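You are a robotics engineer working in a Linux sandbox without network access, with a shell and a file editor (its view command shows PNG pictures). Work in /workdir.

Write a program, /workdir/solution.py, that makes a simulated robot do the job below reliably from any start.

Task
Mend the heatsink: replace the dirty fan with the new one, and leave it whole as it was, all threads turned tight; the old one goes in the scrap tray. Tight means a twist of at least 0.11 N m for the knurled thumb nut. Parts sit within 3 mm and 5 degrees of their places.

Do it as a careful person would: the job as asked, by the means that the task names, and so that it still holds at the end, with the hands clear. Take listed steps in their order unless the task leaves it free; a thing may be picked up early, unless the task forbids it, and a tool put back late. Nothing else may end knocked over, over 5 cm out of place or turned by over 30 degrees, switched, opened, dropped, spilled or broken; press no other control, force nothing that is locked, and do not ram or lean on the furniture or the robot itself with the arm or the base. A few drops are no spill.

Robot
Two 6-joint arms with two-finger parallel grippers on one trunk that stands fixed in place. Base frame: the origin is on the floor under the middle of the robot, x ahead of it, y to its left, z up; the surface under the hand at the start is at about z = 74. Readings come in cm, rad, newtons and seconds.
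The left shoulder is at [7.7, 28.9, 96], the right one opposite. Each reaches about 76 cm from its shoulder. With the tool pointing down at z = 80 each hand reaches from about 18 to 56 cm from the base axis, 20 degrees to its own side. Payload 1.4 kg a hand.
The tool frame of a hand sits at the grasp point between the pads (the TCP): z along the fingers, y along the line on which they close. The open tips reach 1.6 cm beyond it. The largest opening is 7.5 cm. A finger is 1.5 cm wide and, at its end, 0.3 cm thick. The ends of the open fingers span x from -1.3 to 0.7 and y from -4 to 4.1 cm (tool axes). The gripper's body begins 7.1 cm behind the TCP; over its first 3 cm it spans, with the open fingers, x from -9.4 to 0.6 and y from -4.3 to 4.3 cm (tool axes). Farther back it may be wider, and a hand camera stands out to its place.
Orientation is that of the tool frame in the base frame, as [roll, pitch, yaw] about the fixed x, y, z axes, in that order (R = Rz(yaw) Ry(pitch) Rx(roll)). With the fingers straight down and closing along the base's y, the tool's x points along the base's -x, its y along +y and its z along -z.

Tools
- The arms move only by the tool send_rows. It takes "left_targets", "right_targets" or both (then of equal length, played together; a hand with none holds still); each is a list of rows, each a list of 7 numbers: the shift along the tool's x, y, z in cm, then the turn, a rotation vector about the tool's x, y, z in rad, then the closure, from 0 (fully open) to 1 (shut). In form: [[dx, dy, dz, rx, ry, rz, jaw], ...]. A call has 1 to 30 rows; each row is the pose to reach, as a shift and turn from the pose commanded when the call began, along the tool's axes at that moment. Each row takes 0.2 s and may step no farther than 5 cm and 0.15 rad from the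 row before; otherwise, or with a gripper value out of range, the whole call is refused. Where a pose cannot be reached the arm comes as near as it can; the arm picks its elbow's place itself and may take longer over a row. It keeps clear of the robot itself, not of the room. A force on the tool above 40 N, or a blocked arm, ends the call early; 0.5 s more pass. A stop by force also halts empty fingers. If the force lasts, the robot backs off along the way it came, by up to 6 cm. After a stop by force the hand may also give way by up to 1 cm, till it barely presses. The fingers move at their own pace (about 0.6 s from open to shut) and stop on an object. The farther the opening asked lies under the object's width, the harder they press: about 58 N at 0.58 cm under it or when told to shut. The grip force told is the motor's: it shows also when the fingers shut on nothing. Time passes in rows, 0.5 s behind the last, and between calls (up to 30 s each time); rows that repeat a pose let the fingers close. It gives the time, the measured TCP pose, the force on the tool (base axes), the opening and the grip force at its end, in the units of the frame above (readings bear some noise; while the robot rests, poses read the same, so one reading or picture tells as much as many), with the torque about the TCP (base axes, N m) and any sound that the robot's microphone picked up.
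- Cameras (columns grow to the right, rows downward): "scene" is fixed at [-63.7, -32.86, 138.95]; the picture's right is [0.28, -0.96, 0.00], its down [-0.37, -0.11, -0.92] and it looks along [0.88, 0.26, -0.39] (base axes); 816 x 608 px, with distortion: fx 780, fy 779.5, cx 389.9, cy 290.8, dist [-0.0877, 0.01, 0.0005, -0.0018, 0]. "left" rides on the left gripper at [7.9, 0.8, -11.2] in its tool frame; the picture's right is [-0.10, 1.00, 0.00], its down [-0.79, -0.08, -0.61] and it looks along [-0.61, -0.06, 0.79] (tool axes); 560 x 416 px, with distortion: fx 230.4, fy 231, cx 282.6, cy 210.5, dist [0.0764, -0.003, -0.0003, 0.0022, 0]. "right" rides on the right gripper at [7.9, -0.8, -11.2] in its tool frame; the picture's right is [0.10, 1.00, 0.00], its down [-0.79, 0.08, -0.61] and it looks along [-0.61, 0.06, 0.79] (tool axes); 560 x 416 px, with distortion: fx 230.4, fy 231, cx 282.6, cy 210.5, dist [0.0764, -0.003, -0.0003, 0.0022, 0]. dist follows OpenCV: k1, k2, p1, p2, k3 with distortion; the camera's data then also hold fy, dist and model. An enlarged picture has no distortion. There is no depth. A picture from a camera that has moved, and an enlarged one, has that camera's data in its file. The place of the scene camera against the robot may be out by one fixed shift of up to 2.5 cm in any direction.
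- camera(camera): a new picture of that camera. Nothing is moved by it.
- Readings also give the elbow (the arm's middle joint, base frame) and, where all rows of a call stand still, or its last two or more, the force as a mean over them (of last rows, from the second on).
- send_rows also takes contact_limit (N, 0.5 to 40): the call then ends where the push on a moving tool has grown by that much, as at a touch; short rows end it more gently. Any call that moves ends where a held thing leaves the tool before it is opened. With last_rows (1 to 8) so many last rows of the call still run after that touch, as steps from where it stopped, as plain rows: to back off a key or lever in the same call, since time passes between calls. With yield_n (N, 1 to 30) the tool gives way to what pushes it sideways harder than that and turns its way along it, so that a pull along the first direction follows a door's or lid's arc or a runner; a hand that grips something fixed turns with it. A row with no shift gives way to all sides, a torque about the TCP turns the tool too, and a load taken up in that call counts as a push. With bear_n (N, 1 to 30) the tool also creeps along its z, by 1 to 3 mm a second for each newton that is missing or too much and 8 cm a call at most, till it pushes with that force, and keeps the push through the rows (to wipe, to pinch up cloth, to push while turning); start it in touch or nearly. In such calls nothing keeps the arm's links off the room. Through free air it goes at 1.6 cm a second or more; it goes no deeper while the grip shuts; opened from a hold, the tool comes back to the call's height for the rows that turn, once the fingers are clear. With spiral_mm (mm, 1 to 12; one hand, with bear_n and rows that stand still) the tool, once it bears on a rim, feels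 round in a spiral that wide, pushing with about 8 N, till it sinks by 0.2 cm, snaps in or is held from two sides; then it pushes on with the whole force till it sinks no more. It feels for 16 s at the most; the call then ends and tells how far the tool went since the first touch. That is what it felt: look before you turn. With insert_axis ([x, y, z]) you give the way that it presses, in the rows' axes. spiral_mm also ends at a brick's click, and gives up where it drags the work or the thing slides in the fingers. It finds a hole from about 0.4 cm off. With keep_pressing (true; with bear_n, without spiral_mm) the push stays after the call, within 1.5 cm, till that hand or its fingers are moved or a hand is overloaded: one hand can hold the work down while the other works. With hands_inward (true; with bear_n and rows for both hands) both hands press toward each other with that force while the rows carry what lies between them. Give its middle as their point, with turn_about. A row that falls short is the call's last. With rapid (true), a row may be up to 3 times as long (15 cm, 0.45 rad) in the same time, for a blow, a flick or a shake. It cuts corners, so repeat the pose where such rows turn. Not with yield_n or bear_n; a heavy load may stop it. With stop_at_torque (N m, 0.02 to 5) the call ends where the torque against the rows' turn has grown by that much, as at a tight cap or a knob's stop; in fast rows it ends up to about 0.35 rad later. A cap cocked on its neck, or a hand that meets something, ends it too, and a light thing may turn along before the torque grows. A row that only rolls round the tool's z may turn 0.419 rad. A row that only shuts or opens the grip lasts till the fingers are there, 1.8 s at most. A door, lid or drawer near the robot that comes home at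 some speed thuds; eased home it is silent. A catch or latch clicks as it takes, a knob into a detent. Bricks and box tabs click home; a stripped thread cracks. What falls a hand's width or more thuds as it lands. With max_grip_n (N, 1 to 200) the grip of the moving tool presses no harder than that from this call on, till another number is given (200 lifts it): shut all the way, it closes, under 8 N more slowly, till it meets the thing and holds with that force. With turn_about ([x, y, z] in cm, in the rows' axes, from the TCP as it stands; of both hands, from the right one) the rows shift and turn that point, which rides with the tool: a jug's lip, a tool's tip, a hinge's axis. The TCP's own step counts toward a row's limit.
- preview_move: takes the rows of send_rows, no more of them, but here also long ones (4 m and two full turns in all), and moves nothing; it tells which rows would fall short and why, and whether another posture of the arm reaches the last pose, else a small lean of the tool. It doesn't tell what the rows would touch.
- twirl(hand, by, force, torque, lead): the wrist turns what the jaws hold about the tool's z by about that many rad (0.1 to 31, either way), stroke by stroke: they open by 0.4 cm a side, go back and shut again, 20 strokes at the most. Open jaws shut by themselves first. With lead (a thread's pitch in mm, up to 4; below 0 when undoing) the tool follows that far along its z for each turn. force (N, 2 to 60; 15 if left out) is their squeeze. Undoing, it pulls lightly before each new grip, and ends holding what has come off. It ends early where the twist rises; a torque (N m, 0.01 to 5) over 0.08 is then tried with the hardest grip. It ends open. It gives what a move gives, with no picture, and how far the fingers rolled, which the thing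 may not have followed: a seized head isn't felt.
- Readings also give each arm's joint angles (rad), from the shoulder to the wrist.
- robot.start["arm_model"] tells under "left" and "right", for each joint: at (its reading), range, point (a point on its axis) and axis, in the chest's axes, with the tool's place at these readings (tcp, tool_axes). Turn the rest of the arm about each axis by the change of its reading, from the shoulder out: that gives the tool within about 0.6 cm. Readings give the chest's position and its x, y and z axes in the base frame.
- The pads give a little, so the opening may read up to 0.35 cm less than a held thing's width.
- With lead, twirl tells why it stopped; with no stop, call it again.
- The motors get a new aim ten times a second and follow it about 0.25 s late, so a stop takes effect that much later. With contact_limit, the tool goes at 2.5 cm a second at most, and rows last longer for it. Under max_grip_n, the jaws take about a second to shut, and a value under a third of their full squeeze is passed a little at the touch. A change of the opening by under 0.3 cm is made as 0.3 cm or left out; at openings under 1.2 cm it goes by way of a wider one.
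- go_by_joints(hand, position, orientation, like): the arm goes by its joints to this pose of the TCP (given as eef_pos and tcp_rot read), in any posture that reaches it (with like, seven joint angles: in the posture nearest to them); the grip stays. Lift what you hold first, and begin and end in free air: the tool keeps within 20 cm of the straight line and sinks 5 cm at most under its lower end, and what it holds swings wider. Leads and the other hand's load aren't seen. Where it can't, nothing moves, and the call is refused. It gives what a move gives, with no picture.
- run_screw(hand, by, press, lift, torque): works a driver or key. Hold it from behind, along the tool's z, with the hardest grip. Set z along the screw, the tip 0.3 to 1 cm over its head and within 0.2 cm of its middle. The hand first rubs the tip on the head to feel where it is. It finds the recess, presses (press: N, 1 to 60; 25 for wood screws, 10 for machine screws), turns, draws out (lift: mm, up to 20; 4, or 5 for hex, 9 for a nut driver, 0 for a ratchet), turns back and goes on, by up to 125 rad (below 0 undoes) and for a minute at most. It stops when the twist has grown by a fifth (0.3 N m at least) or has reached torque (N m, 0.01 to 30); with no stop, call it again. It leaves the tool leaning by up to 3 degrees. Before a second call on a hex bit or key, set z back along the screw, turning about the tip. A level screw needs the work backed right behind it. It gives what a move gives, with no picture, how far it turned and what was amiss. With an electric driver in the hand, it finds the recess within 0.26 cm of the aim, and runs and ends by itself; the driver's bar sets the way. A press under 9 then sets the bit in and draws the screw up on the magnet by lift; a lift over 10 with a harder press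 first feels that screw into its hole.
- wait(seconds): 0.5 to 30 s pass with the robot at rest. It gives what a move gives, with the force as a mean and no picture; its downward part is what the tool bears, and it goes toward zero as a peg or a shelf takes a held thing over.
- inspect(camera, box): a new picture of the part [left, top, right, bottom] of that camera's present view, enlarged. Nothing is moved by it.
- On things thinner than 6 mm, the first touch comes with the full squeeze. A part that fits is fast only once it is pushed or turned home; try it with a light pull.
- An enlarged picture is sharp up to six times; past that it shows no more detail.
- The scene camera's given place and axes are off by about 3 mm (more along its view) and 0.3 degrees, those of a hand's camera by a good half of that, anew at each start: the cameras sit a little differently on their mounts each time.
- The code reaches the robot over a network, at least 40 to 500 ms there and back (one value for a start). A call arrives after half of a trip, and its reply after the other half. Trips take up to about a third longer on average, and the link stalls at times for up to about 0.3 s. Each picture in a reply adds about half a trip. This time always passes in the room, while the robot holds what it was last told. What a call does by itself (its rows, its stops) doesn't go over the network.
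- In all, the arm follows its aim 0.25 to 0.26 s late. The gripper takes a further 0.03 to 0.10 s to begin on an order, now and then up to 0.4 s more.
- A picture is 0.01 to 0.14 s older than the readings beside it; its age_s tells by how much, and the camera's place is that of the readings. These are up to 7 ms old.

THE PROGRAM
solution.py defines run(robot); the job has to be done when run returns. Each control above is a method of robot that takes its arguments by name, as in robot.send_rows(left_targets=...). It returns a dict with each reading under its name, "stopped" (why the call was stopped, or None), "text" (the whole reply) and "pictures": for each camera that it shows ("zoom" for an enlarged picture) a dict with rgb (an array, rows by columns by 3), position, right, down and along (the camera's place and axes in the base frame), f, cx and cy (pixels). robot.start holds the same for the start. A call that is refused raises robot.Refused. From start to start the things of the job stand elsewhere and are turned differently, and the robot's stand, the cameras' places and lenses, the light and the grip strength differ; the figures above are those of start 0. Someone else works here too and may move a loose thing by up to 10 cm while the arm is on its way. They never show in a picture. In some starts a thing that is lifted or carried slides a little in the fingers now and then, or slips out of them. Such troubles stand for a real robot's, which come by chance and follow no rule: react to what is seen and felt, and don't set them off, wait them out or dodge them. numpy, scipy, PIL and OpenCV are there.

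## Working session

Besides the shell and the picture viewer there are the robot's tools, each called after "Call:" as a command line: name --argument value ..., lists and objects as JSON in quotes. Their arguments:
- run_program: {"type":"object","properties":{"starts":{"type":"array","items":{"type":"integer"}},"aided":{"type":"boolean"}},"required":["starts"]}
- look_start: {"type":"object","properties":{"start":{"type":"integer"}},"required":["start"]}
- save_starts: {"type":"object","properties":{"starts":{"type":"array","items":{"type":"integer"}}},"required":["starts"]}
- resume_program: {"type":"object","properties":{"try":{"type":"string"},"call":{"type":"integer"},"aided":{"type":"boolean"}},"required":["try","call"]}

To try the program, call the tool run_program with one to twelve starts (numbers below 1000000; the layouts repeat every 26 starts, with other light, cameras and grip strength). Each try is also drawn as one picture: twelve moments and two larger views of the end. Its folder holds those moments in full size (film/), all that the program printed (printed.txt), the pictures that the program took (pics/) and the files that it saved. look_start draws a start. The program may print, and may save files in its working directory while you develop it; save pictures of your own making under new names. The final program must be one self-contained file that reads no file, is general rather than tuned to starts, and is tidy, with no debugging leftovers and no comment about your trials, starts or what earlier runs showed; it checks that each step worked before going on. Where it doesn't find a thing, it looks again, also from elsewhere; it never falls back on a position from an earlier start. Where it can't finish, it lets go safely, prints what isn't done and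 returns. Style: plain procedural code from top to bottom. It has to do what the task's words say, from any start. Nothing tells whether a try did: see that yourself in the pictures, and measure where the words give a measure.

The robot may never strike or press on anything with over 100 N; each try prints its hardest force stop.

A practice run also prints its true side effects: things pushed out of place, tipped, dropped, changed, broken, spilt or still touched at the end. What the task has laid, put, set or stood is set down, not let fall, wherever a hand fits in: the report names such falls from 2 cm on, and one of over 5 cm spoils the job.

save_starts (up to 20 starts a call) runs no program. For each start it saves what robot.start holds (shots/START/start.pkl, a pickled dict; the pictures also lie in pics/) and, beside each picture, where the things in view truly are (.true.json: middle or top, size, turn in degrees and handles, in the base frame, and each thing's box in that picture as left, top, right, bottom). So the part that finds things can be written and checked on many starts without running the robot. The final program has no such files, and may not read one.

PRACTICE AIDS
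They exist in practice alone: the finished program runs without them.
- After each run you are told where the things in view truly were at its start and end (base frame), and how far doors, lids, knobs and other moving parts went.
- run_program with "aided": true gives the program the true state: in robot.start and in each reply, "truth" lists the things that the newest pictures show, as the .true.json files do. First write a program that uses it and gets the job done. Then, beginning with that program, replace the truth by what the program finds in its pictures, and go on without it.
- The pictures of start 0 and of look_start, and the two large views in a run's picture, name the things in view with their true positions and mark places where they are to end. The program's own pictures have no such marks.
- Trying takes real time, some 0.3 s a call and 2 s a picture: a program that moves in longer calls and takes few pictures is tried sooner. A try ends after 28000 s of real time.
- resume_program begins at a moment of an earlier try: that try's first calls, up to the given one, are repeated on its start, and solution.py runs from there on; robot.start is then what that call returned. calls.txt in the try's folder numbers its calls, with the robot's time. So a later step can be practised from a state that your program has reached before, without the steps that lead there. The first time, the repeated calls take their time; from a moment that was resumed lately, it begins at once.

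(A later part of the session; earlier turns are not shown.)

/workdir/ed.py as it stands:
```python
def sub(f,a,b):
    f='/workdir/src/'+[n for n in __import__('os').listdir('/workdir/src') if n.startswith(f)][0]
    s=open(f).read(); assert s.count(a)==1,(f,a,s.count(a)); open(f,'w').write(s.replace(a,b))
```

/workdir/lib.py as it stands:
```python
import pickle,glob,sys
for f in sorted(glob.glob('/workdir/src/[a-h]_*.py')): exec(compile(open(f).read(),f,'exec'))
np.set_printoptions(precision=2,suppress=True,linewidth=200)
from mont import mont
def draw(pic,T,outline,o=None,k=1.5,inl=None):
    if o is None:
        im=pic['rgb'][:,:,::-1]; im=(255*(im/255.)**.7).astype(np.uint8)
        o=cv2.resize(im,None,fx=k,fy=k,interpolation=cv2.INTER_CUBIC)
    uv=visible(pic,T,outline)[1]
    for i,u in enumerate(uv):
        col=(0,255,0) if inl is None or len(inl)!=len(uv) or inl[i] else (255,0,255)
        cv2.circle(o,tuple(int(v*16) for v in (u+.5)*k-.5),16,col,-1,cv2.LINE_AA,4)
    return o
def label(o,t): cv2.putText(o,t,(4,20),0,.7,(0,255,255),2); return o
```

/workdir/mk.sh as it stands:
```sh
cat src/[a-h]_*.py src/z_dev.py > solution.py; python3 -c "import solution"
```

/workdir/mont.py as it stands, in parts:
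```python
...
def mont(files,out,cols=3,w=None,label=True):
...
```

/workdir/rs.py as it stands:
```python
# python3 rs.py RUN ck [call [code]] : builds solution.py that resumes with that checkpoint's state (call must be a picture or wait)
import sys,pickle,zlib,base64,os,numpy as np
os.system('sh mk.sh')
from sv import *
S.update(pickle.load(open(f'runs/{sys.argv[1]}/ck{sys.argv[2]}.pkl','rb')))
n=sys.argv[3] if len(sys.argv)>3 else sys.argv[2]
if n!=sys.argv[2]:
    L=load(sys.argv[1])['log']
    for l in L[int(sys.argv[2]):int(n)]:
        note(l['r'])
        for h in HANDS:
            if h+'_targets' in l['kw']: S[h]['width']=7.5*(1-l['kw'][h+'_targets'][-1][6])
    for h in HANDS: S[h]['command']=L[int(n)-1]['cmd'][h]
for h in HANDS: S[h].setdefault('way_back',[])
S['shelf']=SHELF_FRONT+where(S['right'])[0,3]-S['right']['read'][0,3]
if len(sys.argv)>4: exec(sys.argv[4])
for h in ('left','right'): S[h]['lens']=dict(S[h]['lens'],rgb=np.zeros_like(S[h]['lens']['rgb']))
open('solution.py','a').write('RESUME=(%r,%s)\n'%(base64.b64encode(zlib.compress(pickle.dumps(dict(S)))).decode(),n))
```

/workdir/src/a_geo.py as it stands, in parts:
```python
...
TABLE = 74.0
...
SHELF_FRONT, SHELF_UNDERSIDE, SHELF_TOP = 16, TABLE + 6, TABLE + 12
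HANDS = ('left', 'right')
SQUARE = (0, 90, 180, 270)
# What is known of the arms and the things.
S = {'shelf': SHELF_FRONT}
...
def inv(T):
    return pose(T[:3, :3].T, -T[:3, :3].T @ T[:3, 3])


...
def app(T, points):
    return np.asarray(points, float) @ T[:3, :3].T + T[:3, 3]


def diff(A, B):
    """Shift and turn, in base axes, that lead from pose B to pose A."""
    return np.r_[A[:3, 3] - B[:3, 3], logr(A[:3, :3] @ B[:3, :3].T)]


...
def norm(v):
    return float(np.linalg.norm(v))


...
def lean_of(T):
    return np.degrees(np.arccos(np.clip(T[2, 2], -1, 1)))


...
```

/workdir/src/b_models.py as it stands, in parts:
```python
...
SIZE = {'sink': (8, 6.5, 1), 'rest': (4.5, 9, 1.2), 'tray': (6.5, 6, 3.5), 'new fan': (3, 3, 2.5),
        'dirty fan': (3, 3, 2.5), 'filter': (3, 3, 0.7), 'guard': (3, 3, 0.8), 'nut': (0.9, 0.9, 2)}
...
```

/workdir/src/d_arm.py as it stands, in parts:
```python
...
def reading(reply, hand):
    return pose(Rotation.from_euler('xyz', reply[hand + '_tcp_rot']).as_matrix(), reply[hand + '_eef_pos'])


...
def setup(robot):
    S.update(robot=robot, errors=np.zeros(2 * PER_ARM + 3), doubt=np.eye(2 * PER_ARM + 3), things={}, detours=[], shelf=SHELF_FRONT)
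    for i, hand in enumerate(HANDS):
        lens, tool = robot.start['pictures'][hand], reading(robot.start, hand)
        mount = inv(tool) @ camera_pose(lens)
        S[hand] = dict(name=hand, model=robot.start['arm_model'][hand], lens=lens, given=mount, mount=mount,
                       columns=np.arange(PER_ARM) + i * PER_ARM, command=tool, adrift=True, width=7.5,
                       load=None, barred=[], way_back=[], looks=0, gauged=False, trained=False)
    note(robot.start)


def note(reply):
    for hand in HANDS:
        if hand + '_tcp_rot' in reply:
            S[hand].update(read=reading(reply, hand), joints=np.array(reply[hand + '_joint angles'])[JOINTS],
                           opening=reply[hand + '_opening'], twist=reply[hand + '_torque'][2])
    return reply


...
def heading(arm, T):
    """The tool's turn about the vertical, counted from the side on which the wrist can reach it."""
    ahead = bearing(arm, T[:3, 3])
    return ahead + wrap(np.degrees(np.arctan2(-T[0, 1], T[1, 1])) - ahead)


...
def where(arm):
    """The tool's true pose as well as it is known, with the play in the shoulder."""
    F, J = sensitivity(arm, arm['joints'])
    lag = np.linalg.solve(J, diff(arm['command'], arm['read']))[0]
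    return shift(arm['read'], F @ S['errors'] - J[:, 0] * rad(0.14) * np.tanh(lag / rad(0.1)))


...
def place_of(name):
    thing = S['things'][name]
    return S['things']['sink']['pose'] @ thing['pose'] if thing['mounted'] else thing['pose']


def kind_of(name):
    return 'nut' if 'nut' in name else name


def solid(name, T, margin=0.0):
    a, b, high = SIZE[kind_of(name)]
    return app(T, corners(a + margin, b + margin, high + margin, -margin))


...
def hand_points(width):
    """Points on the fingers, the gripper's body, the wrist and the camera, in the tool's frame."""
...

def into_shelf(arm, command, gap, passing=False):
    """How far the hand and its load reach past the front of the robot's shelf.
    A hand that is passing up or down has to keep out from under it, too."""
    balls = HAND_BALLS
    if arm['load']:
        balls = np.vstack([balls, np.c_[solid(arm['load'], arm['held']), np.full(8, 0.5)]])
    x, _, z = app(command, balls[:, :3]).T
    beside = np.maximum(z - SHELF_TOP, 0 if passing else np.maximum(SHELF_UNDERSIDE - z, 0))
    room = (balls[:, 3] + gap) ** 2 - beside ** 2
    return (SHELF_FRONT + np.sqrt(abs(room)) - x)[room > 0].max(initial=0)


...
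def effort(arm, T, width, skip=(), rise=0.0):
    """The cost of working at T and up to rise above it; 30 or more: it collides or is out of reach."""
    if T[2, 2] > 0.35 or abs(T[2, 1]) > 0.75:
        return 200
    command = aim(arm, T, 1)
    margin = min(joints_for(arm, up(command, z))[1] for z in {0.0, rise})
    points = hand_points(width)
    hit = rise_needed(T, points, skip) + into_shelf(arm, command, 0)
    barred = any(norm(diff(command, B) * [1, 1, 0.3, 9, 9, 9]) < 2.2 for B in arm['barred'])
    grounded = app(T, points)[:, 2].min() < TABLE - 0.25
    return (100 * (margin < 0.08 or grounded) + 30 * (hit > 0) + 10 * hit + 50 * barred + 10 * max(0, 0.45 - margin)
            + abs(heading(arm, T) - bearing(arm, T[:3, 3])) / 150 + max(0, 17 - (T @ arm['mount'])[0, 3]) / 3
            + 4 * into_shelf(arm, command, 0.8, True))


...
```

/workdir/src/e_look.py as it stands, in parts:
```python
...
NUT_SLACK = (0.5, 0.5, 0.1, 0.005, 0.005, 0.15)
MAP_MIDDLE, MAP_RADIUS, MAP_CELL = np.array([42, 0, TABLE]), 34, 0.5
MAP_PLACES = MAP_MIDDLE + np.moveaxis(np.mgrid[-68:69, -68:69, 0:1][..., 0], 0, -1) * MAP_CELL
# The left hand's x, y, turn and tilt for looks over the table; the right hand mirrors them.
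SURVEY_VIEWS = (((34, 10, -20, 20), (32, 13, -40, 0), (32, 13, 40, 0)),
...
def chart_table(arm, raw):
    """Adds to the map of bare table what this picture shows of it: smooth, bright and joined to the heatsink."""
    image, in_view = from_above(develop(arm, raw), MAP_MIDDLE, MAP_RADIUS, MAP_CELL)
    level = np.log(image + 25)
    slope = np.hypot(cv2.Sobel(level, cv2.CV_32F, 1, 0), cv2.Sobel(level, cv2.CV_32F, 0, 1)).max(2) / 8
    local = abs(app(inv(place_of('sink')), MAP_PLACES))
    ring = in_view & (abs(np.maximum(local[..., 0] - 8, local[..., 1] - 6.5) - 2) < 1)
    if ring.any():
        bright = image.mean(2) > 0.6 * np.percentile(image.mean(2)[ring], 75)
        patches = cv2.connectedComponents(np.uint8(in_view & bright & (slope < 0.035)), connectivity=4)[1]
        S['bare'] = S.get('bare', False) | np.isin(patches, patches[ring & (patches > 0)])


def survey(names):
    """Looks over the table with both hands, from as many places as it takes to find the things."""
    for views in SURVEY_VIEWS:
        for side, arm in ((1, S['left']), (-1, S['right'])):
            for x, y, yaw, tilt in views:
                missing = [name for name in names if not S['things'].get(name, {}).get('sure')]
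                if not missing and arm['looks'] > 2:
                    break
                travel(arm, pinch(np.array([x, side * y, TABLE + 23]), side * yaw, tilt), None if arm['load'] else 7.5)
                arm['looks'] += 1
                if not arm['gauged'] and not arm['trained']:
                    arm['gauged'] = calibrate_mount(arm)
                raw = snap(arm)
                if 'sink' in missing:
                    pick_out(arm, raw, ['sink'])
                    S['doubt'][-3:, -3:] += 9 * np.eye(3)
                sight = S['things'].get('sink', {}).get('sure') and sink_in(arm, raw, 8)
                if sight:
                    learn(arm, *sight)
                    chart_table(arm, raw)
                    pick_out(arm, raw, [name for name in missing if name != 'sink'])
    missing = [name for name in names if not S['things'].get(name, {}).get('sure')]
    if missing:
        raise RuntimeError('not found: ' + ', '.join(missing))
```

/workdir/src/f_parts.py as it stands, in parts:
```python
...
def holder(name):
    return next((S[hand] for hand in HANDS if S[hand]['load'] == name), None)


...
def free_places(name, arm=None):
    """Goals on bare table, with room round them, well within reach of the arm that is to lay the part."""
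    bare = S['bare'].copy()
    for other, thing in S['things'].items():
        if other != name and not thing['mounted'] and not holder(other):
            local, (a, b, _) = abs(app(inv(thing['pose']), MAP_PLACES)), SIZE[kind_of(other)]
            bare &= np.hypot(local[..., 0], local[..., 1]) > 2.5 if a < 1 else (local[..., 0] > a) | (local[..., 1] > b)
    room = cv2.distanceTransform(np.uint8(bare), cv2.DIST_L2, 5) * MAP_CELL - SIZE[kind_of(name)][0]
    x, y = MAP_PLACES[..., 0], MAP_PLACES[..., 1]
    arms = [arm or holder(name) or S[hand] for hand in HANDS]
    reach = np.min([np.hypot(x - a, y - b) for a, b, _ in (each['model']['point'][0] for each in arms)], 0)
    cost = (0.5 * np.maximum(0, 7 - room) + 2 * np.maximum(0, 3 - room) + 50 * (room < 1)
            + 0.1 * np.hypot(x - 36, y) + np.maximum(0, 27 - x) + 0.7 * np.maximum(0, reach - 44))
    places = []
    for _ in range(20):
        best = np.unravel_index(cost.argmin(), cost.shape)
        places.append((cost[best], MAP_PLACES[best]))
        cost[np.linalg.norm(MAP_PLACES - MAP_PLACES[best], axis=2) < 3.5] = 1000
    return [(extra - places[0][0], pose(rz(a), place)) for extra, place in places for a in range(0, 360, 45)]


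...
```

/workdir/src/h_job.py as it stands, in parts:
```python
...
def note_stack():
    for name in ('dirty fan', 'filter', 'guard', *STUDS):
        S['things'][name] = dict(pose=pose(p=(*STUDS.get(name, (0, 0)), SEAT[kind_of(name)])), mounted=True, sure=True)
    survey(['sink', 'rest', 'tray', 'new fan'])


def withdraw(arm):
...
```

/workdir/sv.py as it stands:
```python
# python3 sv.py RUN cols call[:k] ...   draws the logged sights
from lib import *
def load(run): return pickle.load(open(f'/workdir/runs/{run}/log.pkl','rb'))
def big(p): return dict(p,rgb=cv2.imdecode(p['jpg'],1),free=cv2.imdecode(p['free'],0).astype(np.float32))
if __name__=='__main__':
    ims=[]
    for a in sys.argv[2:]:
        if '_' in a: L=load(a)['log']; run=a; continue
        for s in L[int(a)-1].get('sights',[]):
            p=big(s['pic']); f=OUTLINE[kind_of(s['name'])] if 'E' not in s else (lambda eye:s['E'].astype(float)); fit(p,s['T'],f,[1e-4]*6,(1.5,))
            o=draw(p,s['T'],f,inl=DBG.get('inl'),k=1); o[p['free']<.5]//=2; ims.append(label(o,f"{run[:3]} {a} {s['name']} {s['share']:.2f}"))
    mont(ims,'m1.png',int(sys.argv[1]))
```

View /workdir/runs/064_start338/film.png

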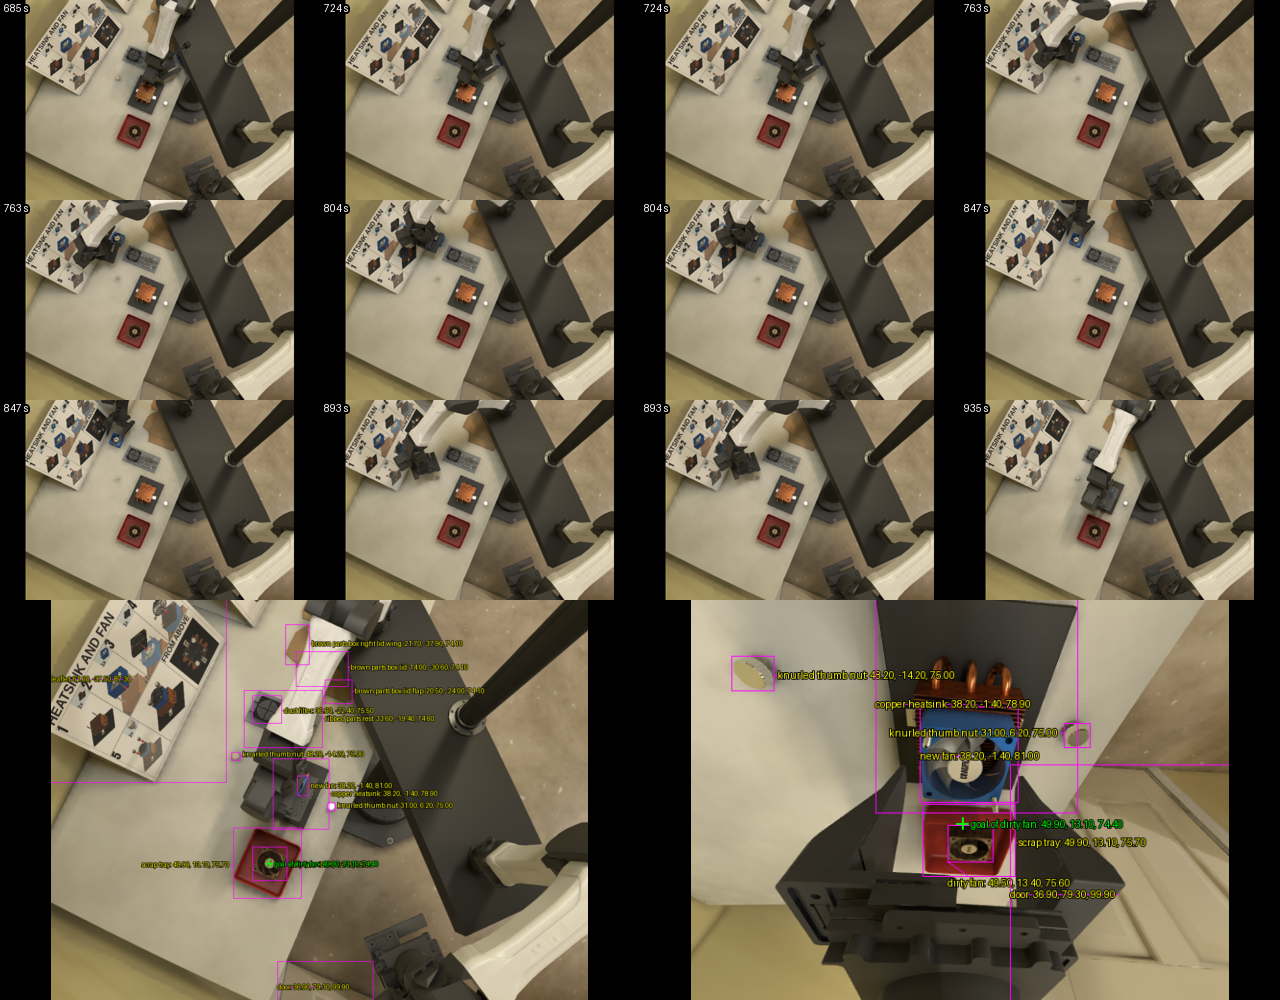

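```bash
cd /workdir; python3 - <<'E'
import json,glob
for s in range(0,26):
    seen={}
    for f in glob.glob(f'shots/{s}/pics/*.true.json')+glob.glob(f'shots/{s}/*.true.json'):
        d=json.load(open(f))
        for t in (d if isinstance(d,list) else d.get('things',d)):
            if isinstance(t,dict): seen[t.get('name')]=t
    l=seen.get('leaflet')
    print(s,{k:v for k,v in l.items() if k not in('box','name')} if l else None)
E
cat > t36.py <<'E'
from sv import *
ims=[]
for r in sorted(glob.glob('runs/059_start*')):
    ck=sorted(glob.glob(r+'/ck*.pkl'),key=lambda f:int(f.split('ck')[-1][:-4]))[1]
    S.update(pickle.load(open(ck,'rb')))
    o=np.zeros((137,137,3),np.uint8); o[S['bare']]=200
    for k,t in S['things'].items():
        if not t['mounted']:
            P=(solid(k,t['pose'])[:,:2]-MAP_MIDDLE[:2])/MAP_CELL+68
            cv2.fillConvexPoly(o,cv2.convexHull(np.int32(P[:,::-1])),(0,0,255))
    ims.append(label(cv2.resize(o[::-1,::-1],None,fx=2,fy=2,interpolation=0),r[-3:]))
mont(ims,'m1.png',5)
E
python3 t36.py
```

```text
0 {'centre': [58.7, -33.9, 87.3], 'size': [42.0, 19.3, 26.5], 'yaw': -141.0, 'tilt': 0, 'foot_top_z': [74.0, 100.5]}
1 None
2 None
3 {'centre': [69.7, -30.3, 87.3], 'size': [42.0, 19.3, 26.5], 'yaw': -130.0, 'tilt': 0, 'foot_top_z': [74.0, 100.5]}
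4 None
5 {'centre': [65.7, -27.5, 87.3], 'size': [42.0, 19.3, 26.5], 'yaw': -135.0, 'tilt': 0, 'foot_top_z': [74.0, 100.5]}
6 None
7 None
8 {'centre': [72.4, -15.3, 87.3], 'size': [42.0, 19.3, 26.5], 'yaw': -143.0, 'tilt': 0, 'foot_top_z': [74.0, 100.5]}
9 None
10 None
11 None
12 {'centre': [68.8, -19.3, 87.3], 'size': [42.0, 19.3, 26.5], 'yaw': -126.0, 'tilt': 0, 'foot_top_z': [74.0, 100.5]}
13 {'centre': [65.7, -37.3, 87.3], 'size': [42.0, 19.3, 26.5], 'yaw': -143.0, 'tilt': 0, 'foot_top_z': [74.0, 100.5]}
14 None
15 {'centre': [68.5, -41.4, 87.3], 'size': [42.0, 19.3, 26.5], 'yaw': -131.0, 'tilt': 0, 'foot_top_z': [74.0, 100.5]}
16 {'centre': [69.8, -18.5, 87.3], 'size': [42.0, 19.3, 26.5], 'yaw': -125.0, 'tilt': 0, 'foot_top_z': [74.0, 100.5]}
17 None
18 {'centre': [66.5, -17.1, 87.3], 'size': [42.0, 19.3, 26.5], 'yaw': -131.0, 'tilt': 0, 'foot_top_z': [74.0, 100.5]}
19 {'centre': [62.4, -32.9, 87.3], 'size': [42.0, 19.3, 26.5], 'yaw': -140.0, 'tilt': 0, 'foot_top_z': [74.0, 100.5]}
20 None
21 {'centre': [61.2, -21.0, 87.3], 'size': [42.0, 19.3, 26.5], 'yaw': -135.0, 'tilt': 0, 'foot_top_z': [74.0, 100.5]}
22 None
23 {'centre': [61.9, -47.7, 87.3], 'size': [42.0, 19.3, 26.5], 'yaw': -124.0, 'tilt': 0, 'foot_top_z': [74.0, 100.5]}
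24 {'centre': [68.2, -34.9, 87.3], 'size': [42.0, 19.3, 26.5], 'yaw': -129.0, 'tilt': 0, 'foot_top_z': [74.0, 100.5]}
25 {'centre': [67.2, -29.2, 87.3], 'size': [42.0, 19.3, 26.5], 'yaw': -136.0, 'tilt': 0, 'foot_top_z': [74.0, 100.5]}
```

View /workdir/m1.png

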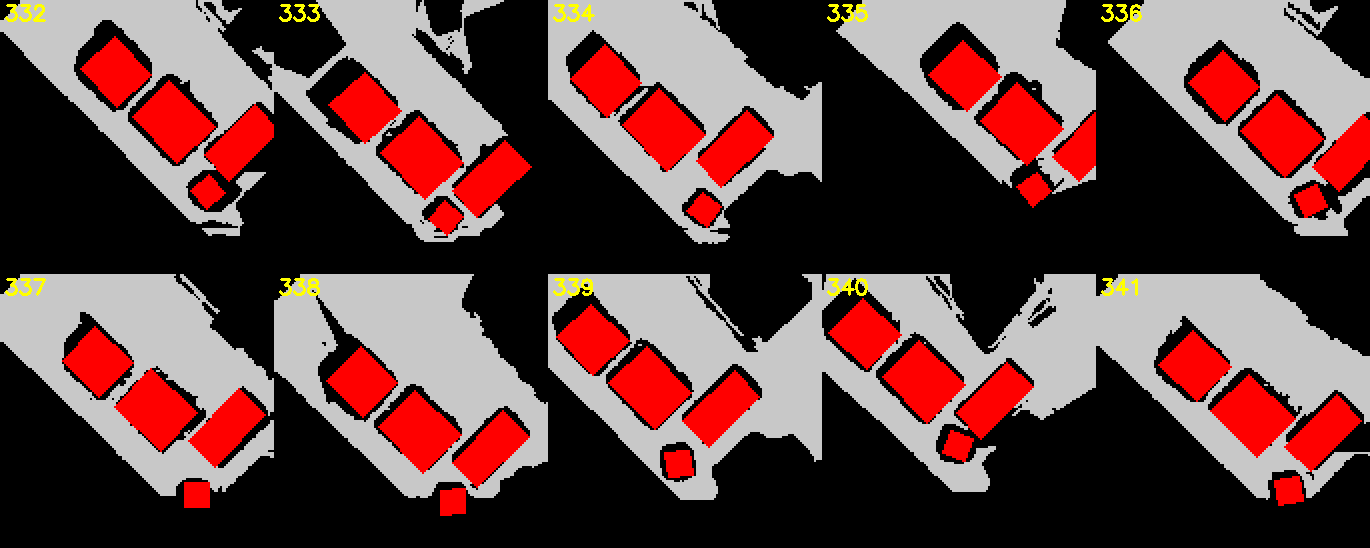

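```bash
cd /workdir; python3 - <<'E'
from ed import sub
sub('e','''MAP_MIDDLE, MAP_RADIUS, MAP_CELL = np.array([42, 0, TABLE]), 34, 0.5
MAP_PLACES = MAP_MIDDLE + np.moveaxis(np.mgrid[-68:69, -68:69, 0:1][..., 0], 0, -1) * MAP_CELL
''','')
sub('a','''# What is known''','''# The map of the table is a square of cells.
MAP_MIDDLE, MAP_RADIUS, MAP_CELL = np.array([42, 0, TABLE]), 34, 0.5
MAP_PLACES = MAP_MIDDLE + np.moveaxis(np.mgrid[-68:69, -68:69, 0:1][..., 0], 0, -1) * MAP_CELL
# What is known''')
sub('d',"things={}, detours=[], shelf=SHELF_FRONT)","things={}, detours=[],\n             shelf=SHELF_FRONT, bare=np.zeros(MAP_PLACES.shape[:2], bool), clutter=np.zeros(MAP_PLACES.shape[:2]))")
sub('e',"S['bare'] = S.get('bare', False) | np.isin","S['bare'] |= np.isin")
sub('d','''def into_shelf(''','''def into_clutter(places):
    """How deep the places may lie in things that are on the table but not part of the job."""
    cells = np.clip((places - MAP_PLACES[0, 0])[:, :2] / MAP_CELL, 0, len(MAP_PLACES) - 1).astype(int)
    return (TABLE + S['clutter'][tuple(cells.T)] - places[:, 2])[places[:, 2] > TABLE + 2].max(initial=0)


def into_shelf(''')
sub('d',"            + 4 * into_shelf(arm, command, 0.8, True))","            + 4 * into_shelf(arm, command, 0.8, True) + min(3 * into_clutter(app(T, points)), 20))")
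sub('e','''def survey(names):''','''def uncovered(names, margin):
    """The cells of the map that lie farther than margin from these things."""
    return np.all([(abs(app(inv(place_of(name)), MAP_PLACES))[..., :2] > np.add(SIZE[kind_of(name)][:2], margin)).any(2)
                   for name in names], 0)


def chart_clutter():
    """Takes whatever stands beyond the bare table, and is not known, to rise steeply from its foot."""
    bare = cv2.morphologyEx(np.uint8(S['bare']), cv2.MORPH_OPEN, np.ones((7, 7))) > 0
    strange = np.maximum.accumulate(bare) & ~bare & uncovered(('sink', 'rest', 'tray', 'new fan'), 3)
    S['clutter'] = 3 * MAP_CELL * cv2.distanceTransform(np.uint8(strange), cv2.DIST_L2, 5)


def survey(names):''')
sub('h',"    survey(['sink', 'rest', 'tray', 'new fan'])\n","    survey(['sink', 'rest', 'tray', 'new fan'])\n    chart_clutter()\n")
sub('f','''    bare = S['bare'].copy()
    for other, thing in S['things'].items():
        if other != name and not thing['mounted'] and not holder(other):
            local, (a, b, _) = abs(app(inv(thing['pose']), MAP_PLACES)), SIZE[kind_of(other)]
            bare &= np.hypot(local[..., 0], local[..., 1]) > 2.5 if a < 1 else (local[..., 0] > a) | (local[..., 1] > b)
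''','''    bare = S['bare'] & (S['clutter'] == 0)
    for other, thing in S['things'].items():
        if other != name and not thing['mounted'] and not holder(other):
            bare &= uncovered([other], 1.4 if 'nut' in other else 0)
''')
s=open('rs.py').read().replace("if len(sys.argv)>4:","if 'clutter' not in S: chart_clutter()\nif len(sys.argv)>4:"); open('rs.py','w').write(s)
E
cat > t36.py <<'E'
from sv import *
ims=[]
for r in sorted(glob.glob('runs/059_start*')):
    ck=sorted(glob.glob(r+'/ck*.pkl'),key=lambda f:int(f.split('ck')[-1][:-4]))[1]
    S.update(pickle.load(open(ck,'rb'))); chart_clutter()
    o=np.zeros((137,137,3),np.uint8); o[S['bare']]=200
    m=S['clutter']>0; o[m]=np.c_[0*S['clutter'][m],np.minimum(60+8*S['clutter'][m],255),0*S['clutter'][m]]
    for k,t in S['things'].items():
        if not t['mounted']:
            P=(solid(k,t['pose'])[:,:2]-MAP_MIDDLE[:2])/MAP_CELL+68
            cv2.fillConvexPoly(o,cv2.convexHull(np.int32(P[:,::-1])),(0,0,255))
    import re
    ims.append(label(cv2.resize(o[::-1,::-1],None,fx=2,fy=2,interpolation=0),r[-3:]))
    # largest risk over the poses that the run really took
    L=load(r[5:])['log']; worst=[]
    for i,l in enumerate(L):
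        for h in HANDS:
            if h+'_targets' in l['kw']:
                note(l['r']); S[h]['command']=S[h]['read']
                worst.append((into_clutter(app(where(S[h]),hand_points(S[h]['opening']))),i+1))
    print(r,[(round(a,1),i) for a,i in sorted(worst)[::-1][:4]],sum(a>0 for a,i in worst))
mont(ims,'m1.png',5)
E
python3 t36.py
```

```text
runs/059_start332 [(np.float64(0.0), 800), (np.float64(0.0), 799), (np.float64(0.0), 797), (np.float64(0.0), 795)] 0
runs/059_start333 [(np.float64(0.0), 701), (np.float64(0.0), 700), (np.float64(0.0), 698), (np.float64(0.0), 696)] 0
runs/059_start334 [(np.float64(0.0), 761), (np.float64(0.0), 760), (np.float64(0.0), 759), (np.float64(0.0), 757)] 0
runs/059_start335 [(np.float64(0.0), 1114), (np.float64(0.0), 1113), (np.float64(0.0), 1112), (np.float64(0.0), 1111)] 0
runs/059_start336 [(np.float64(0.0), 726), (np.float64(0.0), 725), (np.float64(0.0), 723), (np.float64(0.0), 721)] 0
runs/059_start337 [(np.float64(0.0), 765), (np.float64(0.0), 764), (np.float64(0.0), 762), (np.float64(0.0), 760)] 0
runs/059_start338 [(np.float64(0.0), 567), (np.float64(0.0), 566), (np.float64(0.0), 560), (np.float64(0.0), 556)] 0
runs/059_start339 [(np.float64(0.0), 835), (np.float64(0.0), 834), (np.float64(0.0), 833), (np.float64(0.0), 831)] 0
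runs/059_start340 [(np.float64(0.0), 948), (np.float64(0.0), 947), (np.float64(0.0), 946), (np.float64(0.0), 944)] 0
runs/059_start341 [(np.float64(0.0), 732), (np.float64(0.0), 731), (np.float64(0.0), 729), (np.float64(0.0), 727)] 0
```

View /workdir/m1.png

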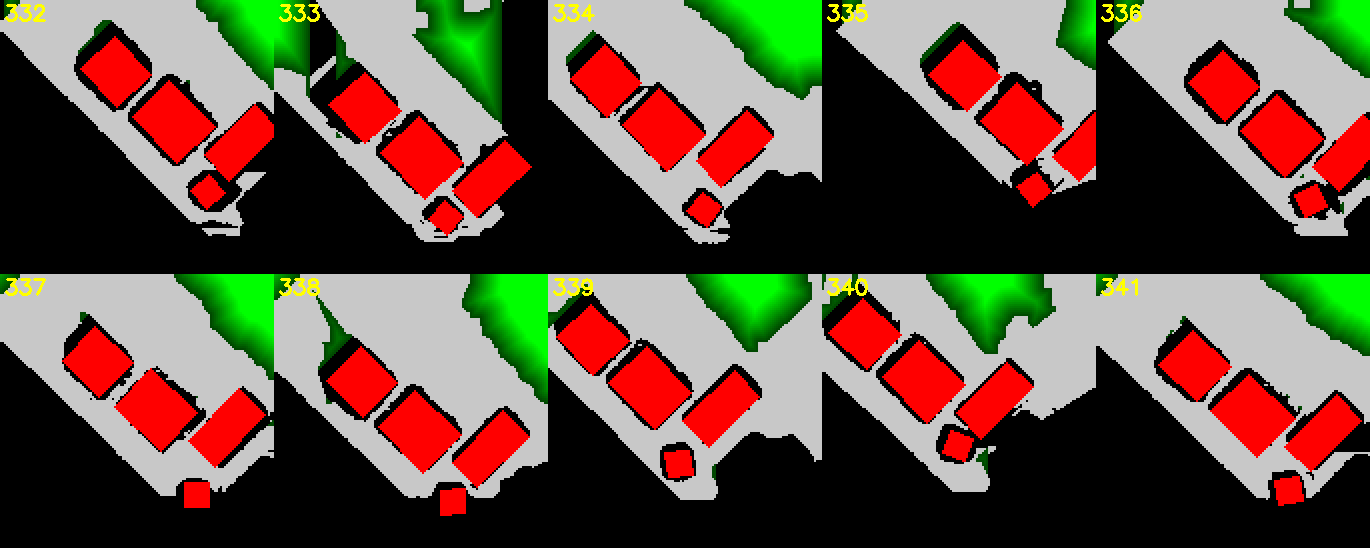

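```bash
cd /workdir; ls runs/064_start338/film; cat > t37.py <<'E'
from sv import *
S.update(pickle.load(open('runs/064_start338/ck444.pkl','rb'))); chart_clutter()
L=load('064_start338')['log']
for i in (334,345,355,365,375,385,398,402,415):
    l=L[i-1]; note(l['r']); h='right'; S[h]['command']=S[h]['read']; T=where(S[h])
    print(i,T[:3,3],int(heading(S[h],T)),int(180-lean_of(T)),into_clutter(app(T,hand_points(7.5))),l['r']['right_wrist_force'],l['r']['right_torque'])
f=sorted(glob.glob('runs/064_start338/film/*'))
ims=[cv2.imread(x) for x in f[3:7]]
mont([cv2.resize(i[:300,:400],None,fx=1.6,fy=1.6) for i in ims],'m1.png',2); print(ims[0].shape)
E
python3 t37.py
```

```text
00_685s.png
01_724s.png
02_724s.png
03_763s.png
04_763s.png
05_804s.png
06_804s.png
07_847s.png
08_847s.png
09_893s.png
10_893s.png
11_935s.png
334 [ 41.53 -31.98  76.74] 45 27 4.331302324138903 [0.1, -0.5, 0.9] [0.0, 0.04, -0.07]
345 [ 40.14 -34.38  78.11] 45 8 0.7373251468989253 [-0.8, 0.7, 7.2] [0.13, 0.18, 0.02]
355 [ 40.19 -34.43  78.16] 45 24 0.0 [-2.9, -0.3, 8.1] [0.08, 0.19, 0.08]
365 [ 40.22 -34.09  77.6 ] 45 10 2.6420891943892286 [-1.0, 0.7, 3.3] [0.0, -0.03, 0.04]
375 [ 40.48 -34.02  78.27] 45 28 6.1886107862253255 [1.1, 0.6, 6.1] [0.19, 0.15, -0.07]
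385 [ 40.85 -34.06  78.13] -134 37 0.0 [-3.3, -1.1, 7.8] [0.09, 0.26, 0.08]
398 [ 39.8  -33.26  76.62] -44 8 3.619698737933305 [0.0, 0.4, 0.7] [0.01, 0.01, 0.0]
402 [ 49.03 -21.77  76.76] -89 8 6.650581720259709 [-0.4, -1.9, -0.1] [0.0, 0.07, 0.01]
415 [ 48.79 -22.2   76.64] 90 7 2.9894306360487377 [5.4, 0.3, 0.3] [-0.04, 0.05, 0.02]
(400, 640, 3)
```

View /workdir/m1.png

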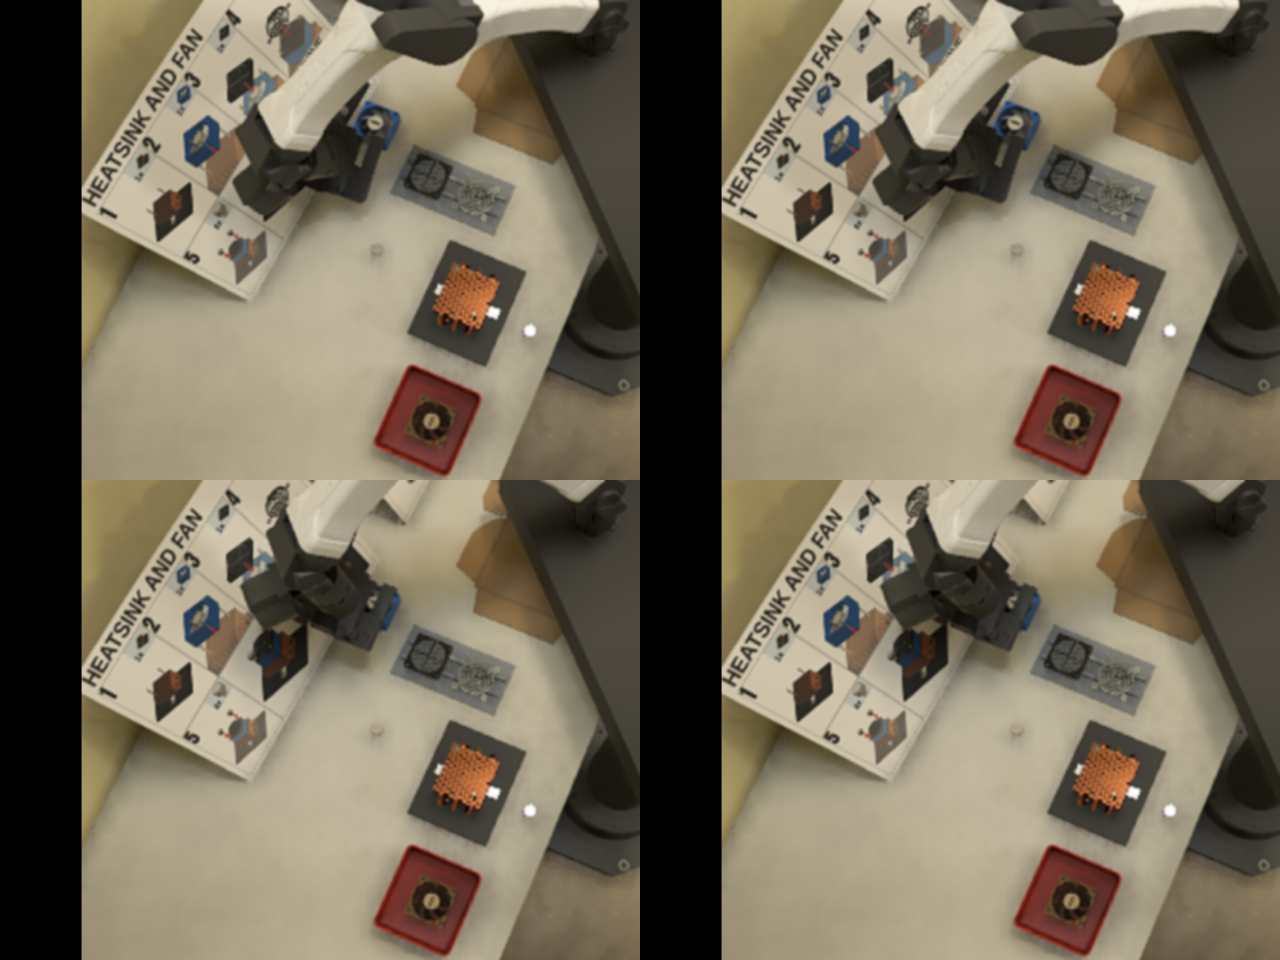

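```bash
cd /workdir; cat > t38.py <<'E'
from sv import *
rows=[]
for r in sorted(glob.glob('runs/059_start*')+glob.glob('runs/048_start*'))+['runs/064_start338']:
    L=load(r[5:])['log']; L=[l for l in L if 'kw' in l]
    seq=[]
    for i,l in enumerate(L[1:-1],1):
        for s in l.get('sights',[]):
            if s['name'] in ('new fan','dirty fan','filter','guard') and l['name']=='inspect':
                h=l['kw']['camera']
                j=max(k for k in range(i) if h+'_targets' in L[k]['kw'])
                rd=reading(L[j]['r'],h); c=l['cmd'][h]
                if L[j]['r'][h+'_opening']>7.3:
                    seq.append((j,s['name'],diff(rd,c)[:3],c[:3,1],c[2,3],c[:3,3]))
    for a,b in zip(seq,seq[1:]):
        if a[1]==b[1] and 2<a[4]-b[4]<3.6 and b[0]-a[0]<5:
            rows.append((r[5:],a[1],a[2]@a[3],b[2]@b[3],norm(a[2][:2]),norm(b[2][:2]),norm((b[2]-a[2])[:2]),a[2][2],b[2][2]))
A=np.array([r[2:] for r in rows]); print(len(A))
for k,n in enumerate(('hover y','low y','hover xy','low xy','change xy','hover z','low z')): print(n,np.percentile(abs(A[:,k]),[50,80,95,100]))
print('change y',np.percentile(abs(A[:,1]-A[:,0]),[50,80,95,100]))
for r in rows:
    if abs(r[3])>.3: print(r[0],r[1],np.array(r[2:]))
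E
python3 t38.py
```

```text
127
hover y [0.08 0.15 0.29 0.77]
low y [0.08 0.15 0.41 1.  ]
hover xy [0.12 0.19 0.59 0.8 ]
low xy [0.12 0.18 0.69 1.13]
change xy [0.1  0.17 0.24 0.55]
hover z [0.23 0.39 0.55 0.75]
low z [0.32 0.45 0.69 1.27]
change y [0.06 0.12 0.2  0.3 ]
064_start338 new fan [-0.77 -0.87  0.77  0.87  0.1   0.49  1.04]
064_start338 new fan [-0.74 -0.92  0.77  0.98  0.21  0.59  1.05]
064_start338 new fan [-0.63 -0.8   0.65  0.88  0.23  0.67  0.7 ]
064_start338 new fan [-0.74 -0.87  0.77  0.9   0.15  0.64  1.27]
064_start338 new fan [0.72 1.   0.79 1.13 0.35 0.32 1.25]
064_start338 new fan [0.31 0.46 0.8  0.95 0.17 0.75 0.66]
064_start338 new fan [-0.64 -0.83  0.75  0.9   0.16  0.16  0.9 ]
```

```bash
cd /workdir; python3 - <<'E'
from ed import sub
sub('d','''    """Goes up, over whatever is in the way, and down to T."""''','''    """Goes up, over whatever is in the way, and down to T. Rows count from the last command, so a hand
    that was stopped or kept back is first sent to a known pose by its joints."""''')
sub('d','''    start, points = where(arm), hand_points(max(arm['opening'], width or 0))
''','''    arm['adrift'] |= norm(diff(arm['read'], arm['command'])[:2]) > 0.45
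    start, points = where(arm), hand_points(max(arm['opening'], width or 0))
''')
E
python3 rs.py 059_start338 301 310 "S['things']['new fan']['sure']=False; S['things']['new fan']['pose'][0,3]=12" && cat stop.txt >> solution.py
```

```text
(no output)
```

Call:
resume_program --try "059_start338" --call 310

```text
start 338: the program ran to its end; ended at 815 s after 68 calls; force stops 0; side effects: none; picture: runs/065_start338/film.png
truly, at the start (base frame, cm): new fan middle [20.5, -9.7, 75.2], turned -87.0 degrees; dust filter middle [38.2, -1.4, 82.6], turned -135.0 degrees; wire guard middle [38.2, -1.4, 83.4], turned -135.0 degrees; knurled thumb nut middle [38.2, 2.1, 84.1], turned -135.0 degrees; knurled thumb nut middle [38.2, -4.9, 84.1], turned -135.0 degrees; dirty fan middle [38.2, -1.4, 81.0], turned -135.0 degrees; cool scrap top [49.9, 13.1, 74.4], turned -135.0 degrees; copper heatsink middle [38.2, -1.4, 78.9], turned -135.0 degrees; ribbed parts rest middle [33.6, -19.4, 74.6], turned -135.0 degrees; brown parts box lid flap middle [20.5, -24.0, 74.1], turned to 0.0 degrees (shut 90.0, open 0.0); scrap tray middle [49.9, 13.1, 75.7], turned -135.0 degrees; brown parts box lid middle [14.0, -30.6, 74.1], turned to 0.0 degrees (shut 90.0, open 0.0); brown parts box right lid wing middle [21.7, -37.9, 74.1], turned to 0.0 degrees (shut 90.0, open 0.0); leaflet middle [58.7, -33.9, 87.3], turned -141.0 degrees
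truly, at the end (base frame, cm): new fan middle [38.2, -1.4, 81.0], turned -135.0 degrees; dust filter middle [36.6, -22.4, 75.5], turned -135.0 degrees; wire guard middle [30.8, -16.5, 75.4], turned -135.0 degrees; knurled thumb nut middle [48.2, -14.2, 75.0], turned 150.0 degrees; knurled thumb nut middle [31.0, 6.2, 75.0], turned -165.0 degrees; dirty fan middle [49.5, 13.4, 75.6], turned -135.0 degrees; cool scrap top [49.9, 13.1, 74.4], turned -135.0 degrees; copper heatsink middle [38.2, -1.4, 78.9], turned -135.0 degrees; scrap tray middle [49.9, 13.1, 75.7], turned -135.0 degrees; ribbed parts rest middle [33.6, -19.4, 74.6], turned -135.0 degrees; brown parts box lid flap middle [20.5, -24.0, 74.1], turned to 0.0 degrees (shut 90.0, open 0.0); door lever middle [57.3, 58.9, 102.1], turned to -0.0 degrees (shut 0.0, open 40.0); leaflet middle [58.7, -33.9, 87.3], turned -141.0 degrees; brown parts box lid middle [14.0, -30.6, 74.1], turned to 0.0 degrees (shut 90.0, open 0.0); door middle [36.9, 79.3, 99.9], turned to 0.0 degrees (shut 0.0, open 100.0)
truly, parts that move: brown parts box lid flap turns from 90 (shut) to 0 (open) degrees: 0 at the start, 0 to 0 on the way, 0 at the end; brown parts box lid turns from 90 (shut) to 0 (open) degrees: 0 at the start, 0 to 0 on the way, 0 at the end; brown parts box right lid wing turns from 90 (shut) to 0 (open) degrees: 0 at the start, 0 to 0 on the way, 0 at the end; door lever turns from 0 (shut) to 40 (open) degrees: -0 at the start, -0 to -0 on the way, -0 at the end; brown parts box right back ear turns from 90 (shut) to 0 (open) degrees: 0 at the start, 0 to 0 on the way, 0 at the end; door turns from 0 (shut) to 100 (open) degrees: 0 at the start, 0 to 0 on the way, 0 at the end; brown parts box right side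 turns from 90 (shut) to 0 (open) degrees: 0 at the start, 0 to 0 on the way, 0 at the end; brown parts box left lid wing turns from 90 (shut) to 0 (open) degrees: 0 at the start, 0 to 0 on the way, 0 at the end
CRASH SystemError('stop')
```

```bash
cd /workdir; grep -n "" runs/059_start335/notes.txt | sed -n '/\[45[0-9]\]/,+12p' | cut -c1-160 | head -20; python3 rs.py 059_start335 457 460 "S['things']['first nut']['sure']=False"
```

```text
143:[450]   sight guard held 0.77 [-0.29 -0.2   0.13 -0.01 -0.04  0.09]
144:[450]   peck [-0.21 -0.44 -5.33] [0.12 0.1  0.07] hover [-0.4  -0.68 -1.76]
145:[453]   sight guard held 0.79 [ 0.09  0.16 -0.12  0.22 -0.12 -0.02]
146:[453]   peck [ 0.15 -0.23 -7.52] [ 0.   -0.03  0.06] hover [-0.4  -0.68 -1.76]
147:[457]   sight guard  0.84 [ 0.02 -0.08 -0.09  0.09 -0.06 -0.08]
148:[457] STEP tighten the first nut 917 None
149:[457]   plan first nut 0.35 right tilt 12 turn 20 goal [2.5  2.5  9.15] 90
150:[460]   sight first nut  0.15 [ 21.89 -16.27  -0.06   0.01   0.     0.64]
151:[460] MISHAP the first nut is not where it was @ put_on_nut start_nut fetch locate
152:[468]   hunt first nut 0.61 [46.71  2.14 76.04] 179
153:[468]   plan first nut 25.02 left tilt 128 turn 0 goal [40.5 -5.  76. ] 135
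154:[470]   sight first nut  0.52 [ 2.52  0.03  0.15  0.05 -0.07  1.  ]
155:[472]   sight first nut  0.76 [ 3.74 -5.09 -0.79  0.04  0.05  2.46]
```

Call:
resume_program --try "059_start335" --call 460

```text
start 335: the program ran to its end; ended at 2156 s after 475 calls; force stops 0; side effects: none; picture: runs/066_start335/film.png
truly, at the start (base frame, cm): new fan middle [29.1, -18.4, 75.2], turned -141.0 degrees; dust filter middle [45.3, -15.6, 82.6], turned -135.0 degrees; wire guard middle [45.3, -15.6, 83.4], turned -135.0 degrees; knurled thumb nut middle [45.3, -12.0, 84.1], turned -135.0 degrees; knurled thumb nut middle [45.3, -19.1, 84.1], turned -135.0 degrees; dirty fan middle [45.3, -15.6, 81.0], turned -135.0 degrees; cool scrap top [56.9, -1.1, 74.4], turned -135.0 degrees; ribbed parts rest middle [40.7, -33.6, 74.6], turned -135.0 degrees; copper heatsink middle [45.3, -15.6, 78.9], turned -135.0 degrees; brown parts box lid flap middle [27.6, -38.2, 74.1], turned to 0.0 degrees (shut 90.0, open 0.0); brown parts box left lid wing middle [13.7, -37.0, 74.1], turned to 0.0 degrees (shut 90.0, open 0.0); brown parts box lid middle [21.0, -44.7, 74.1], turned to 0.0 degrees (shut 90.0, open 0.0); scrap tray middle [56.9, -1.1, 75.7], turned -135.0 degrees; brown parts box right lid wing middle [28.8, -52.0, 74.1], turned to 0.0 degrees (shut 90.0, open 0.0); leaflet middle [61.9, -47.7, 87.3], turned -124.0 degrees
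truly, at the end (base frame, cm): new fan middle [45.2, -15.5, 81.0], turned -135.0 degrees; dust filter middle [45.2, -15.5, 82.6], turned -135.0 degrees; wire guard middle [45.3, -15.5, 83.4], turned -135.0 degrees; knurled thumb nut middle [45.2, -12.0, 84.1], turned -159.0 degrees; knurled thumb nut middle [45.2, -19.1, 84.1], turned -152.0 degrees; dirty fan middle [57.3, -1.0, 75.6], turned -135.0 degrees; cool scrap top [56.9, -1.1, 74.4], turned -135.0 degrees; brown parts box lid flap middle [27.6, -38.2, 74.1], turned to 0.0 degrees (shut 90.0, open 0.0); brown parts box lid middle [21.0, -44.7, 74.1], turned to 0.0 degrees (shut 90.0, open 0.0); ribbed parts rest middle [40.7, -33.6, 74.6], turned -135.0 degrees; brown parts box left lid wing middle [13.7, -37.0, 74.1], turned to 0.0 degrees (shut 90.0, open 0.0); brown parts box right lid wing middle [28.8, -52.0, 74.1], turned to 0.0 degrees (shut 90.0, open 0.0); door middle [44.0, 65.2, 99.9], turned to 0.0 degrees (shut 0.0, open 100.0); brown parts box back wall middle [14.2, -51.6, 74.1], turned to -0.0 degrees (shut 90.0, open 0.0); brown parts box right back ear middle [22.4, -59.9, 74.1], turned to 0.0 degrees (shut 90.0, open 0.0); copper heatsink middle [45.2, -15.6, 78.9], turned -135.0 degrees
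truly, parts that move: brown parts box lid flap turns from 90 (shut) to 0 (open) degrees: 0 at the start, 0 to 0 on the way, 0 at the end; brown parts box left lid wing turns from 90 (shut) to 0 (open) degrees: 0 at the start, 0 to 0 on the way, 0 at the end; brown parts box lid turns from 90 (shut) to 0 (open) degrees: 0 at the start, 0 to 0 on the way, 0 at the end; brown parts box right lid wing turns from 90 (shut) to 0 (open) degrees: 0 at the start, 0 to 0 on the way, 0 at the end; brown parts box right back ear turns from 90 (shut) to 0 (open) degrees: 0 at the start, 0 to 0 on the way, 0 at the end; door turns from 0 (shut) to 100 (open) degrees: 0 at the start, 0 to 0 on the way, 0 at the end; door lever turns from 0 (shut) to 40 (open) degrees: -0 at the start, -0 to -0 on the way, -0 at the end; brown parts box back wall turns from 90 (shut) to 0 (open) degrees: -0 at the start, -0 to -0 on the way, -0 at the end
Trying again: the first nut is not where it was
Trying again: right hand out of reach, approached as far as the arm can
Trying again: the first nut is not where it was
Trying again: the first nut is not where it was
```

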